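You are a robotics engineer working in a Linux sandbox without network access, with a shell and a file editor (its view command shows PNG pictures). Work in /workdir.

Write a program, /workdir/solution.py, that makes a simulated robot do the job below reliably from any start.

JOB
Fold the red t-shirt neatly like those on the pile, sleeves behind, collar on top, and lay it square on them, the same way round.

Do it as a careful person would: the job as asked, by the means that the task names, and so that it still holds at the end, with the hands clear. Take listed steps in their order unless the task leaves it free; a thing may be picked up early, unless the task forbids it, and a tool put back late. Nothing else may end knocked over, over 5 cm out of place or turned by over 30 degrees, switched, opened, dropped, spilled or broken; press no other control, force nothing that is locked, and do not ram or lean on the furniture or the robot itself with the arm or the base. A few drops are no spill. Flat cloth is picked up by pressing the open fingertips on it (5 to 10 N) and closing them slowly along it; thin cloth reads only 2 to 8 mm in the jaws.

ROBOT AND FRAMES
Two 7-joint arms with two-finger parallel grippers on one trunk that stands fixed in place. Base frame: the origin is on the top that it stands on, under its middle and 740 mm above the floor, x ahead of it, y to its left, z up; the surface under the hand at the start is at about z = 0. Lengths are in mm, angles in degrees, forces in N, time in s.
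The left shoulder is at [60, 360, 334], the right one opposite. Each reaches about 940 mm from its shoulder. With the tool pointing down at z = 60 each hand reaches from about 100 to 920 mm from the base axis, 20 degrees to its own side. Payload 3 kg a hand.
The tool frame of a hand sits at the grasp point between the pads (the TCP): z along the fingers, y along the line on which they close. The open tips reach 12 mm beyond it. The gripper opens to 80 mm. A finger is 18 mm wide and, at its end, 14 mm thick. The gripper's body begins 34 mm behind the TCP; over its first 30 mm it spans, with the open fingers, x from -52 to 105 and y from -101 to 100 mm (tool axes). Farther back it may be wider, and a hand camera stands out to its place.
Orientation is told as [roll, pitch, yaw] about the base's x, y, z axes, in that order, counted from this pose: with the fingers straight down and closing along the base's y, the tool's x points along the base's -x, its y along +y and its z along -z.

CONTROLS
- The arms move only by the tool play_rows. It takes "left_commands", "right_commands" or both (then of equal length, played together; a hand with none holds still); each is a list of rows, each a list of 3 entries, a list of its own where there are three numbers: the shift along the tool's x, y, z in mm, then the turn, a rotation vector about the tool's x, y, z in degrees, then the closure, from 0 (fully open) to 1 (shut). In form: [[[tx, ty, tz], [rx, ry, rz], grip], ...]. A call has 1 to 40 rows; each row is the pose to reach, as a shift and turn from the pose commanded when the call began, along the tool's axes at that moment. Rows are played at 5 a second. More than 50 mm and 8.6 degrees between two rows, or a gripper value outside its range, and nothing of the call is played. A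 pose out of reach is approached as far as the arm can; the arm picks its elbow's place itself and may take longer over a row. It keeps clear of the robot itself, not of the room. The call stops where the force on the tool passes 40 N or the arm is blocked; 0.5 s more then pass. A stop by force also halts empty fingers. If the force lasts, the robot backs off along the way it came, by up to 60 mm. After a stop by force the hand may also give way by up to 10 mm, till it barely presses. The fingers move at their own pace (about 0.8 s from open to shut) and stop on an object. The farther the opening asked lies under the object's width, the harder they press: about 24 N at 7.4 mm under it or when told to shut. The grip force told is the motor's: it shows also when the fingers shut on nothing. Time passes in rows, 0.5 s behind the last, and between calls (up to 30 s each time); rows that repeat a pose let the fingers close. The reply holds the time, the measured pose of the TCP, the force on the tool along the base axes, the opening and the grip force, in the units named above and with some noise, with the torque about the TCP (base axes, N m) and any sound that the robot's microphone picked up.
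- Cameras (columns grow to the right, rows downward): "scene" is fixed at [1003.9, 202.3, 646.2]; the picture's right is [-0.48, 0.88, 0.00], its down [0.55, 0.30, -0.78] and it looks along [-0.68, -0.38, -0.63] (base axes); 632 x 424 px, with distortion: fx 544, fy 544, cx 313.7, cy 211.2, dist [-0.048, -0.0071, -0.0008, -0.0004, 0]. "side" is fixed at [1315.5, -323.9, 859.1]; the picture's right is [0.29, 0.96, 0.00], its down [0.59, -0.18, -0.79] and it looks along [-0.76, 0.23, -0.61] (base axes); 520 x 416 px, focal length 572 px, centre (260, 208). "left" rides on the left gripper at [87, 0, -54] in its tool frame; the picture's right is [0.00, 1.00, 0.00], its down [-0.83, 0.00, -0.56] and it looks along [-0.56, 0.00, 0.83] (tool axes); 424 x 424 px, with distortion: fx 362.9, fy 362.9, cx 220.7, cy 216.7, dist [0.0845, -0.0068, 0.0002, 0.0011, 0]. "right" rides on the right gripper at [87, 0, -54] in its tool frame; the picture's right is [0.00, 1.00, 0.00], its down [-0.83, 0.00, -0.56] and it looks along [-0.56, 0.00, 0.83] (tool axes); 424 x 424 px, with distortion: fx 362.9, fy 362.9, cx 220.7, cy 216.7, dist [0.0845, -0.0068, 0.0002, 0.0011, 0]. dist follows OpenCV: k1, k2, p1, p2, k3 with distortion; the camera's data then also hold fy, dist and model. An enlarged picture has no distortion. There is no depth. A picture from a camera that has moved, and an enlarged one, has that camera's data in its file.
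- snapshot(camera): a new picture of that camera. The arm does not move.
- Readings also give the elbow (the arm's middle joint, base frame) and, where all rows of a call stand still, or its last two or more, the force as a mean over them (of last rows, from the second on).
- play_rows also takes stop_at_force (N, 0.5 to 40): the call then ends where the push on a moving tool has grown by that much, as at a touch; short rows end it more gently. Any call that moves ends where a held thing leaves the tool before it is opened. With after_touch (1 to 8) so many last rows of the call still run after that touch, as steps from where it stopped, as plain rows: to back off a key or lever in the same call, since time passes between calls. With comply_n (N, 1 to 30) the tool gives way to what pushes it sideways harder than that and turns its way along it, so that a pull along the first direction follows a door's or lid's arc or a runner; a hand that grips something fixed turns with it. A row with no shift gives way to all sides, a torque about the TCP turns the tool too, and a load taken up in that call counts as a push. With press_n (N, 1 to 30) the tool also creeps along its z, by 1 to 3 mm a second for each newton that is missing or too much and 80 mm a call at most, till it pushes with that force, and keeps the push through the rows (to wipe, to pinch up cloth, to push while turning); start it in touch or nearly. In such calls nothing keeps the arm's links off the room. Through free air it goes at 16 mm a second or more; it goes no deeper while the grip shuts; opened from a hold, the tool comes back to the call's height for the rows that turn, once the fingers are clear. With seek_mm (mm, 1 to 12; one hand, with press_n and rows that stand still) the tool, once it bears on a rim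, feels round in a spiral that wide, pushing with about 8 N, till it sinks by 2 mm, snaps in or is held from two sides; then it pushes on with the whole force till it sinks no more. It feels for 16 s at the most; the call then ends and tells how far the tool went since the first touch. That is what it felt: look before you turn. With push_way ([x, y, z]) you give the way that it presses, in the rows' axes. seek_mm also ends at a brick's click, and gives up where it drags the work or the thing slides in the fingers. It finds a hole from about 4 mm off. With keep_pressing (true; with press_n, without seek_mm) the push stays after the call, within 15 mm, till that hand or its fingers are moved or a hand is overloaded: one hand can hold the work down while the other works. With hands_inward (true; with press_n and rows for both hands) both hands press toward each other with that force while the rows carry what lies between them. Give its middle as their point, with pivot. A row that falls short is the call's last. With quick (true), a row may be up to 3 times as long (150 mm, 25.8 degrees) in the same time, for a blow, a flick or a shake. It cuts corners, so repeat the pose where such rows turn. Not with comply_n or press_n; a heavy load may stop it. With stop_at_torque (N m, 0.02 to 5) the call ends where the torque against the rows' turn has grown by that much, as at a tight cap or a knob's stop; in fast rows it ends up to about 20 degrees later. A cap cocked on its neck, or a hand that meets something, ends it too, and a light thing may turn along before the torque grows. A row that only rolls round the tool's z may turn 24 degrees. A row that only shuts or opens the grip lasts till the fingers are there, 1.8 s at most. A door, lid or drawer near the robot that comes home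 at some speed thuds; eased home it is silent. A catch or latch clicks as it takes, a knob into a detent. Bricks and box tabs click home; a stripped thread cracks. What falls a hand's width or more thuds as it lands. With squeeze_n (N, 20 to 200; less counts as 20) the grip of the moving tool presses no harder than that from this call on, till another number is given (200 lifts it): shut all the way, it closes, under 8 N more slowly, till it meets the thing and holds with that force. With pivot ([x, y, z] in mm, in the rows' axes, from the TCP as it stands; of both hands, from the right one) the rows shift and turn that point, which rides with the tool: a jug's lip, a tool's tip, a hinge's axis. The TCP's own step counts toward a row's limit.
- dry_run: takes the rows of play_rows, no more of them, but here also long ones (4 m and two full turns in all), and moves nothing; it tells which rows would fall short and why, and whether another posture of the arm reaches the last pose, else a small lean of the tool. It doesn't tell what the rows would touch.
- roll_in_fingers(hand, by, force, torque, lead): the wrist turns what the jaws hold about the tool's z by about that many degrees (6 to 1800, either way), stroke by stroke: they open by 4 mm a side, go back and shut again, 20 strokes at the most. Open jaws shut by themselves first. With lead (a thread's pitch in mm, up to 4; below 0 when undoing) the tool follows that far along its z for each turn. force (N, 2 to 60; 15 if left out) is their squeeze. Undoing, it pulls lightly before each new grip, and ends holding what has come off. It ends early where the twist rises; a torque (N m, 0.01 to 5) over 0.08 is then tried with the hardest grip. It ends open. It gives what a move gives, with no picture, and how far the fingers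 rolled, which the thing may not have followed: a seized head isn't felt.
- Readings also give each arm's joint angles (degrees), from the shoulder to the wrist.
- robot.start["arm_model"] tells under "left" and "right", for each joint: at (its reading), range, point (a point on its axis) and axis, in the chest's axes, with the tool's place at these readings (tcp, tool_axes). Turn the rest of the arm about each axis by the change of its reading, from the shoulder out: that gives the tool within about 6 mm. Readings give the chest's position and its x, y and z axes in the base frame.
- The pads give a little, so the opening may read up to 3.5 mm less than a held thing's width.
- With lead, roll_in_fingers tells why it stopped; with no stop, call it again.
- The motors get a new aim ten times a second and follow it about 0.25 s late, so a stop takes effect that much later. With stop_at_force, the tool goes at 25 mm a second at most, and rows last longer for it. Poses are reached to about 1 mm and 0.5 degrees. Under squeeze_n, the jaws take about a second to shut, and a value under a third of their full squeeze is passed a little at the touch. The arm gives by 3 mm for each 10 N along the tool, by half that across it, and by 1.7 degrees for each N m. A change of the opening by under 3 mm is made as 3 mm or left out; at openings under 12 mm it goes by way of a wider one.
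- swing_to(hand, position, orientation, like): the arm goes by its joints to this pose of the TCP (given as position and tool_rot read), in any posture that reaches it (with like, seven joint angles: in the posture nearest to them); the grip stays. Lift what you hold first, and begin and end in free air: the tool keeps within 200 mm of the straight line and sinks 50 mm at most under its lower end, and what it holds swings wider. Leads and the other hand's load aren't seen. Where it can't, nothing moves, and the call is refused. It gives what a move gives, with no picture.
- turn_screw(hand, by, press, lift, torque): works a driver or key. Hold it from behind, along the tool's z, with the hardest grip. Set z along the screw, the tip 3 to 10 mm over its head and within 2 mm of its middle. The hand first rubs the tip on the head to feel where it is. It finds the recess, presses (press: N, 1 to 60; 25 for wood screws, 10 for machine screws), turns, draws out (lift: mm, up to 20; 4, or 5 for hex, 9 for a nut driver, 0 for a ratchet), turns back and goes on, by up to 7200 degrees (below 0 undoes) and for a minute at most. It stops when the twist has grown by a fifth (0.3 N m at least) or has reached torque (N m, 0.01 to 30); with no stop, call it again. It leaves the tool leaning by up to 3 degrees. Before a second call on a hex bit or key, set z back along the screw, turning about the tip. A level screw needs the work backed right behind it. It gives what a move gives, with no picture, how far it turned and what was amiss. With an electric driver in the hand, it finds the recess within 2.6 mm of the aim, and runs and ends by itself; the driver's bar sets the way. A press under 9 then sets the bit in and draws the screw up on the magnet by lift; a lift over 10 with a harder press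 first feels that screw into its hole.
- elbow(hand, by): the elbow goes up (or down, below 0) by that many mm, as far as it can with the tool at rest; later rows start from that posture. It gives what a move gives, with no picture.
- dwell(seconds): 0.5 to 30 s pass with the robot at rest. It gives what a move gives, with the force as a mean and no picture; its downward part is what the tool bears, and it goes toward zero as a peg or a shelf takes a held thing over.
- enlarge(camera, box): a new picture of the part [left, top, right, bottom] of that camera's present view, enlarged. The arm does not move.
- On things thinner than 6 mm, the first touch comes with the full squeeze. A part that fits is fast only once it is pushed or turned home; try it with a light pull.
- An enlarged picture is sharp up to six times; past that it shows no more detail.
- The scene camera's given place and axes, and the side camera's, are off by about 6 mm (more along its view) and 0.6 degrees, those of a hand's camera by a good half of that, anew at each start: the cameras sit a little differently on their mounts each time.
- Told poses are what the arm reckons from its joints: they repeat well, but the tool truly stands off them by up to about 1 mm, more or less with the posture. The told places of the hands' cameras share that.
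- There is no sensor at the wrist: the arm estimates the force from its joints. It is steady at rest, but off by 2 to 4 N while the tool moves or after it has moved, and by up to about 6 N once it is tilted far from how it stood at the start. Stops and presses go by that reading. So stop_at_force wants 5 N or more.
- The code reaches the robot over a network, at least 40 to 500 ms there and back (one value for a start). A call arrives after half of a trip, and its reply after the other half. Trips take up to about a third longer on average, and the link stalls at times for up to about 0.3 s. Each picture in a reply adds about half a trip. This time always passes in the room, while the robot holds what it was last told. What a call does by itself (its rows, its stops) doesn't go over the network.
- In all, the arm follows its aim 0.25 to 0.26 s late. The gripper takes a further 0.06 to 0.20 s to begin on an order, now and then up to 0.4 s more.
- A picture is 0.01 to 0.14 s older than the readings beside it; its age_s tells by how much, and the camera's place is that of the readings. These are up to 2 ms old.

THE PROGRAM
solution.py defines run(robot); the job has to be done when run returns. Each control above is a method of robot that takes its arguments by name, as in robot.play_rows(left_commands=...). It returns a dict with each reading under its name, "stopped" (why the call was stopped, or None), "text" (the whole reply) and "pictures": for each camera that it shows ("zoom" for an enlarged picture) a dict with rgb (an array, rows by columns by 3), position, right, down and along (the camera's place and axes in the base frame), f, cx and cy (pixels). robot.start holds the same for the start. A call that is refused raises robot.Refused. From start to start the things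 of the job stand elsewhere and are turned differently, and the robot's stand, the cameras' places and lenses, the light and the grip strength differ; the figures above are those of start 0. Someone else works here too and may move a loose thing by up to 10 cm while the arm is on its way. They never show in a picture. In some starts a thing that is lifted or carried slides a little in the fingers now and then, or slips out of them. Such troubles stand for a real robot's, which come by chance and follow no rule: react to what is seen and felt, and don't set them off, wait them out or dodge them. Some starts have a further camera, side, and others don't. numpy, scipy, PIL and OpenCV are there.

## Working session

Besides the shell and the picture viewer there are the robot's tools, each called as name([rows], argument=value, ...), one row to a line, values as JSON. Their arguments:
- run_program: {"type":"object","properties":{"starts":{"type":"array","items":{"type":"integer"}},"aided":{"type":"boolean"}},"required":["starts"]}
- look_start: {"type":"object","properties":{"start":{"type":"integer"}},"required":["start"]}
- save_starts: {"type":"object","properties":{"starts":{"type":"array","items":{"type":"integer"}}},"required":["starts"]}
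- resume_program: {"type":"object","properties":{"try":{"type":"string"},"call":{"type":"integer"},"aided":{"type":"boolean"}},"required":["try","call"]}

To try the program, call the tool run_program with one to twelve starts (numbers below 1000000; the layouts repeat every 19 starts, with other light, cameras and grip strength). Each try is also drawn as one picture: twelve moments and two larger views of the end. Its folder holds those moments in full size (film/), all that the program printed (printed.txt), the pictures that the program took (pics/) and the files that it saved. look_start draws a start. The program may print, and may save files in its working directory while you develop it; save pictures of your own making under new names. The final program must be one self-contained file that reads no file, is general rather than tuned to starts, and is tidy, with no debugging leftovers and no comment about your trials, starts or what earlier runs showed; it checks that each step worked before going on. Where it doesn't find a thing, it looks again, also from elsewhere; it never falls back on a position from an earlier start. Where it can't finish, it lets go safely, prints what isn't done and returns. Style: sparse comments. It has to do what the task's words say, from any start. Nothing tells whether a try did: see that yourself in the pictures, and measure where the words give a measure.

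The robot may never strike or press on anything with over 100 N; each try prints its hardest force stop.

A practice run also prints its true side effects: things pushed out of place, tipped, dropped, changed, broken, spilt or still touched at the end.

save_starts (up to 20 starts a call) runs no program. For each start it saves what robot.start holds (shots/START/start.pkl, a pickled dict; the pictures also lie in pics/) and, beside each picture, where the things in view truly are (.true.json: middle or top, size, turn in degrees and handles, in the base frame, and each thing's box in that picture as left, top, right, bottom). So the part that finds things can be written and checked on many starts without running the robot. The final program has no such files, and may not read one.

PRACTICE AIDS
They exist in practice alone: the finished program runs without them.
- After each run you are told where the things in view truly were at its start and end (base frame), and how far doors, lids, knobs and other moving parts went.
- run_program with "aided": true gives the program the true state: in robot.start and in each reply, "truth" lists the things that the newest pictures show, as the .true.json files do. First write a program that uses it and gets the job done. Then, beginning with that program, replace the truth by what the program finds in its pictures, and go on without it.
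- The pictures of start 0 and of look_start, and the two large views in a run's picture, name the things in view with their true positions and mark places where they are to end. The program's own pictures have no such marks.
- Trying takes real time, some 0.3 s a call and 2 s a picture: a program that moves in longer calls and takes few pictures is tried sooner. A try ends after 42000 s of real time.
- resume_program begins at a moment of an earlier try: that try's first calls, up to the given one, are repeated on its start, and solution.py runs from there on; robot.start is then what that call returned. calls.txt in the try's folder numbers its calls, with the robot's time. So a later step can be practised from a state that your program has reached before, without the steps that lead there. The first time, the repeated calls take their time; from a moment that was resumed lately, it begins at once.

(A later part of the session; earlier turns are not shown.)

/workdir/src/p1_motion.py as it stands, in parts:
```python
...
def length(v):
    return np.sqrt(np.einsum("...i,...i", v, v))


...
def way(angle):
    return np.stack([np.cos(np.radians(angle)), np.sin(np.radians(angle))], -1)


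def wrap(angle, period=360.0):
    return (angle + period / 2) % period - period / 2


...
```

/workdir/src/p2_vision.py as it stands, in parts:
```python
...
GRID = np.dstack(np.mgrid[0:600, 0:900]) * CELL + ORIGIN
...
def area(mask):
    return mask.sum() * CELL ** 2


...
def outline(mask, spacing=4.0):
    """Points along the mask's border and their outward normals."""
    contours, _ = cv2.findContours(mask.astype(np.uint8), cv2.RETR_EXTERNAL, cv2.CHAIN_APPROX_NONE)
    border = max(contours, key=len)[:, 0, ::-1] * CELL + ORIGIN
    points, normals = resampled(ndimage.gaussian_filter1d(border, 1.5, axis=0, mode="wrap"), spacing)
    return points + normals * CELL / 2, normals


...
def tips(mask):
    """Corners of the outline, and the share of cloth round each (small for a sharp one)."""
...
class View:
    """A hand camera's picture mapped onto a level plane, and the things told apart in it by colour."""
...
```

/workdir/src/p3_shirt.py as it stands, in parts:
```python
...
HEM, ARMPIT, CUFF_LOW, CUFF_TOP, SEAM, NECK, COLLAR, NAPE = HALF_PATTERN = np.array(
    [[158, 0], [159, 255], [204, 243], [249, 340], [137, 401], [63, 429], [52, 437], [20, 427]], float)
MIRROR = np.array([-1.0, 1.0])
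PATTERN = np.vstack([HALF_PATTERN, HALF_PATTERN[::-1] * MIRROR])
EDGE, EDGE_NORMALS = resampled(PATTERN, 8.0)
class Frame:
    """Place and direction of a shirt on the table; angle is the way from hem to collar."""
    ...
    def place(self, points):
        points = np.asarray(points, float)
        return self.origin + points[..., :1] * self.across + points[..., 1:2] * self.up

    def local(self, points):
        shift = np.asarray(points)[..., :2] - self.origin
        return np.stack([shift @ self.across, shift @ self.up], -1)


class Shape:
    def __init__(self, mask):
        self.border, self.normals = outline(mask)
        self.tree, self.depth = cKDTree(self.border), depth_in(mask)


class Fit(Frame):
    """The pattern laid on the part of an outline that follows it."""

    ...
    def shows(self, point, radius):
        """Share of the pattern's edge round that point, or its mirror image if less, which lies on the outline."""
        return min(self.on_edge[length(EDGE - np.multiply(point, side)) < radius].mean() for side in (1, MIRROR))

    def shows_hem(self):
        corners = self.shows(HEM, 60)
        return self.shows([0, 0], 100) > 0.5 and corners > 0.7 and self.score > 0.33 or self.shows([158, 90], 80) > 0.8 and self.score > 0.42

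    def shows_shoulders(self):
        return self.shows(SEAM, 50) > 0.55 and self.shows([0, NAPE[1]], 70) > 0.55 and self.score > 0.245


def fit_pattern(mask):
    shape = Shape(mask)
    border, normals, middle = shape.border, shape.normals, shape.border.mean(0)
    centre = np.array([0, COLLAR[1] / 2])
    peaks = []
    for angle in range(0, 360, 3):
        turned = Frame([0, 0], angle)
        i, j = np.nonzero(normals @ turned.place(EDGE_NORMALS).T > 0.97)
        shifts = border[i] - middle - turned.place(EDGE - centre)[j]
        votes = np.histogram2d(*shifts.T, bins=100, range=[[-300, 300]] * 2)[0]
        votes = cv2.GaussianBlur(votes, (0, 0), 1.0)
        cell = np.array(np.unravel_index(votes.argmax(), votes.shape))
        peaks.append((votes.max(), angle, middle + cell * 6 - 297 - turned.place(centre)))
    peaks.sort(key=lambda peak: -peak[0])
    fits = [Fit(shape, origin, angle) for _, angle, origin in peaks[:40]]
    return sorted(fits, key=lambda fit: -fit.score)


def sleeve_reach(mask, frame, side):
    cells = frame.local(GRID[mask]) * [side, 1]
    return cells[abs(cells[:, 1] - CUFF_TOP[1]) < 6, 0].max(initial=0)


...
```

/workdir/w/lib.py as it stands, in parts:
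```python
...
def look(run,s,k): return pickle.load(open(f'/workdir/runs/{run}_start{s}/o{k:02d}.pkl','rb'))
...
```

```bash
cd /workdir; python3 - <<'E'
s=open('src/p3_shirt.py').read()
a=s.index('    def shows_shoulders'); b=s.index('def fit_pattern')
s=s[:a]+'''    def shoulder_reach(self, side):
        """How far out from the collar the outline follows that shoulder."""
        shoulder = (EDGE[:, 1] > SEAM[1] - 10) & (side * EDGE[:, 0] > NECK[0])
        return abs(EDGE[shoulder & ~self.on_edge, 0]).min(initial=SEAM[0] + 14) - 14


'''+s[b:]
s=s.replace('''        return np.stack([shift @ self.across, shift @ self.up], -1)
''','''        return np.stack([shift @ self.across, shift @ self.up], -1)

    def sides(self, mask, up):
        """Where the mask begins and ends across, that far up."""
        cells = self.local(GRID[mask])
        return np.percentile(cells[np.argsort(abs(cells[:, 1] - up))[:400], 0], [0, 100])

    def ends(self, mask, across):
        """Where the mask begins and ends lengthwise, that far across."""
        return Frame(self.origin, self.angle + 90).sides(mask, -across)
''')
a=s.index('def sleeve_reach'); 
s=s[:a]+'''def hem_corners(mask, fits):
    corners = tips(mask)[0]
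    for fit in fits:
        wanted = fit.place([HEM, HEM * MIRROR])
        found = corners[length(corners - wanted[:, None]).argmin(1)]
        plausible = length(found - wanted).max() < 70 and 240 < length(found[0] - found[1]) < 335
        if fit.shows_hem() or plausible and fit.score > 0.37:
            return found if plausible else wanted


def shoulder_points(fits):
    for fit in fits:
        across = np.array([side * fit.shoulder_reach(side) for side in (-1, 1)])
        if fit.score > max(0.21, 0.85 * fits[0].score) and fit.shows([0, NAPE[1]], 70) > 0.55 and np.ptp(across) > 180:
            return fit.place(np.c_[across, np.interp(abs(across), *np.transpose([NECK, SEAM]))])


def lies_flat(mask, fit):
    border = fit.local(outline(mask)[0])
    beyond = np.array([-cv2.pointPolygonTest(PATTERN.astype(np.float32), point, True) for point in border.tolist()])
    body = abs(EDGE[:, 0]) < 135
    return (fit.shows([158, 125], 95) > 0.8 and fit.shows([95, 415], 50) > 0.6
            and fit.cover[body].min() > -34 and fit.cover[body & (EDGE[:, 1] > 200)].min() > -20
            and beyond[abs(border[:, 1] - 300) > 100].max() < 16
            and min(np.ptp(fit.sides(mask, up)) for up in (50, 120, 190)) > 298
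            and abs(fit.sides(mask, CUFF_TOP[1])).min() > 178)


class Packet(Frame):
    """The rectangle round a folded shirt: the origin is the middle of the end away from the collar."""

    def __init__(self, mask, angle=None):
        border, normals = outline(mask)
        turn = np.degrees(np.angle(((normals @ [1, 1j]) ** 4).sum())) / 4
        if angle is None:
            angle = turn + 90 * (np.ptp(border @ way(turn)) < np.ptp(border @ way(turn + 90)))
            along = GRID[mask] @ way(angle)
            angle += 180 * ((along > along.max() - 16).sum() > (along < along.min() + 16).sum())
        turned = Frame([0, 0], wrap(angle + wrap(turn - angle, 90)))
        low, high = turned.local(border).min(0), turned.local(border).max(0)
        super().__init__(turned.place([(low[0] + high[0]) / 2, low[1]]), turned.angle)
        self.size = high - low
        self.middle = self.place([0, self.size[1] / 2])
        self.corners = self.place(self.size * np.array([[-0.5, 0], [0.5, 0], [0.5, 1], [-0.5, 1]]))
        self.fullness = area(mask) / self.size.prod()
'''
open('src/p3_shirt.py','w').write(s)
E
cat > w/t8.py <<'E'
exec(open('/workdir/w/lib.py').read())
D=pickle.load(open('/workdir/w/D.pkl','rb'))
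un=lambda m: np.unpackbits(m).reshape(600,900)>0
rows=[]
for d in D:
    m=un(d['mask']); fits=fit_pattern(m); f=fits[0]; t=d['t']; H=np.array(t['own_corners'])[:2,:2]; N=np.array(t['neck'])[:2]
    hem=hem_corners(m,fits); top=shoulder_points(fits)
    r=f"{d['name']} o{t['lies_open']*100:.0f}"
    if hem is not None: r+=f" H{min(length(hem-H).max(),length(hem[::-1]-H).max()):.0f}"
    elif top is not None: r+=f" T{length(top-N).round().astype(int).tolist()}{length(top[0]-top[1]):.0f}"
    if lies_flat(m,f): r+=' FLAT'
    rows.append((f.score,r))
print(' | '.join(r[1] for r in sorted(rows)))
for s in (0,1,2,3,4,5,10,11,12,18,19,21):
    o=look('007',s,4); t=[t for t in o['all'] if 'blue t' in t['name']][0]; b=Packet(View(o['pic'],34).pile); print(b.size.round(),round(b.angle-90-t['yaw'],1),round(b.fullness,2),end='; ')
E
python3 w/t8.py
```

```text
6/7:7 o52 | 6/2:7 o55 | 6/9:9 o62 | 6/10:12 o45 | 6/2:8 o54 | 6/3:15 o51 | 5/4:7 o53 | 6/0:8 o60 | 6/6:12 o55 | 6/10:8 o48 | 6/9:10 o53 T[54, 140]194 | 5/5:8 o55 | 5/4:11 o65 | 6/0:7 o49 T[133, 145]274 | 6/8:13 o51 | 6/11:8 o53 | 5/7:7 o54 T[142, 50]191 | 6/6:7 o52 T[140, 138]274 | 6/4:11 o50 | 5/6:8 o57 T[137, 141]274 | 5/11:7 o54 | 6/11:11 o73 T[303, 353]223 | 6/9:8 o46 T[57, 145]202 | 6/5:12 o54 | 5/3:8 o55 T[119, 147]260 | 6/11:10 o83 T[58, 137]194 | 6/3:9 o80 T[132, 146]274 | 5/0:6 o49 T[156, 127]274 | 6/9:12 o45 T[50, 145]194 | 6/3:14 o68 T[122, 68]191 | 6/10:11 o85 T[135, 147]274 | 6/11:9 o71 | 6/6:11 o72 T[134, 87]220 | 6/3:8 o58 T[139, 89]227 | 5/3:10 o62 T[100, 138]238 | 5/6:7 o59 T[141, 119]256 | 5/4:9 o83 T[143, 137]274 | 6/8:12 o70 T[132, 66]198 | 5/1:8 o80 T[141, 118]256 | 6/5:11 o74 H39 | 6/10:10 o81 H29 | 6/10:9 o57 T[143, 140]274 | 6/2:9 o66 T[147, 122]263 | 6/6:8 o83 H4 | 6/4:10 o72 H35 | 5/5:11 o87 H7 | 6/7:9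 o64 T[149, 132]274 | 6/0:9 o91 H15 | 6/1:8 o69 H7 | 6/2:10 o91 H8 FLAT | 6/11:12 o89 H14 | 6/1:13 o88 H8 | 6/7:10 o86 H9 | 6/0:12 o90 H11 | 6/5:9 o66 T[142, 139]274 | 6/8:9 o77 H1 | 6/7:12 o83 T[145, 132]274 | 6/3:13 o88 H24 FLAT | 5/4:10 o84 H4 | 6/1:12 o93 H6 FLAT | 5/1:10 o95 H9 FLAT | 6/1:11 o92 H5 FLAT | 5/0:10 o83 H11 | 6/6:10 o90 H8 FLAT | 5/0:7 o79 H11 | 5/0:11 o93 H9 FLAT | 5/1:11 o87 H6 | 6/0:10 o84 H13 | 5/0:9 o92 H11 | 6/4:8 o72 H11 | 5/6:9 o92 H8 | 6/3:11 o91 H25 | 6/5:10 o93 H8 FLAT | 5/6:10 o92 H8 FLAT | 5/1:9 o89 H7 | 5/5:9 o89 H5 | 5/9:6 o92 H12 | 6/4:9 o94 H7 FLAT | 5/0:8 o91 H6 FLAT | 6/8:11 o94 H9 FLAT | 6/1:9 o93 H15 FLAT | 5/5:10 o93 H24 FLAT | 6/2:11 o93 H3 FLAT | 6/7:13 o93 H6
[176. 211.] 0.4 0.93; [181. 217.] 0.5 0.92; [181. 217.] 0.0 0.92; [180. 216.] 0.5 0.92; [183. 221.] 0.4 0.92; [179. 215.] 0.8 0.93; [184. 221.] 0.2 0.92; [181. 216.] -0.1 0.92; [182. 219.] -0.3 0.93; [180. 215.] 0.4 0.92; [180. 217.] 0.3 0.92; [179. 215.] 0.4 0.92; 
```

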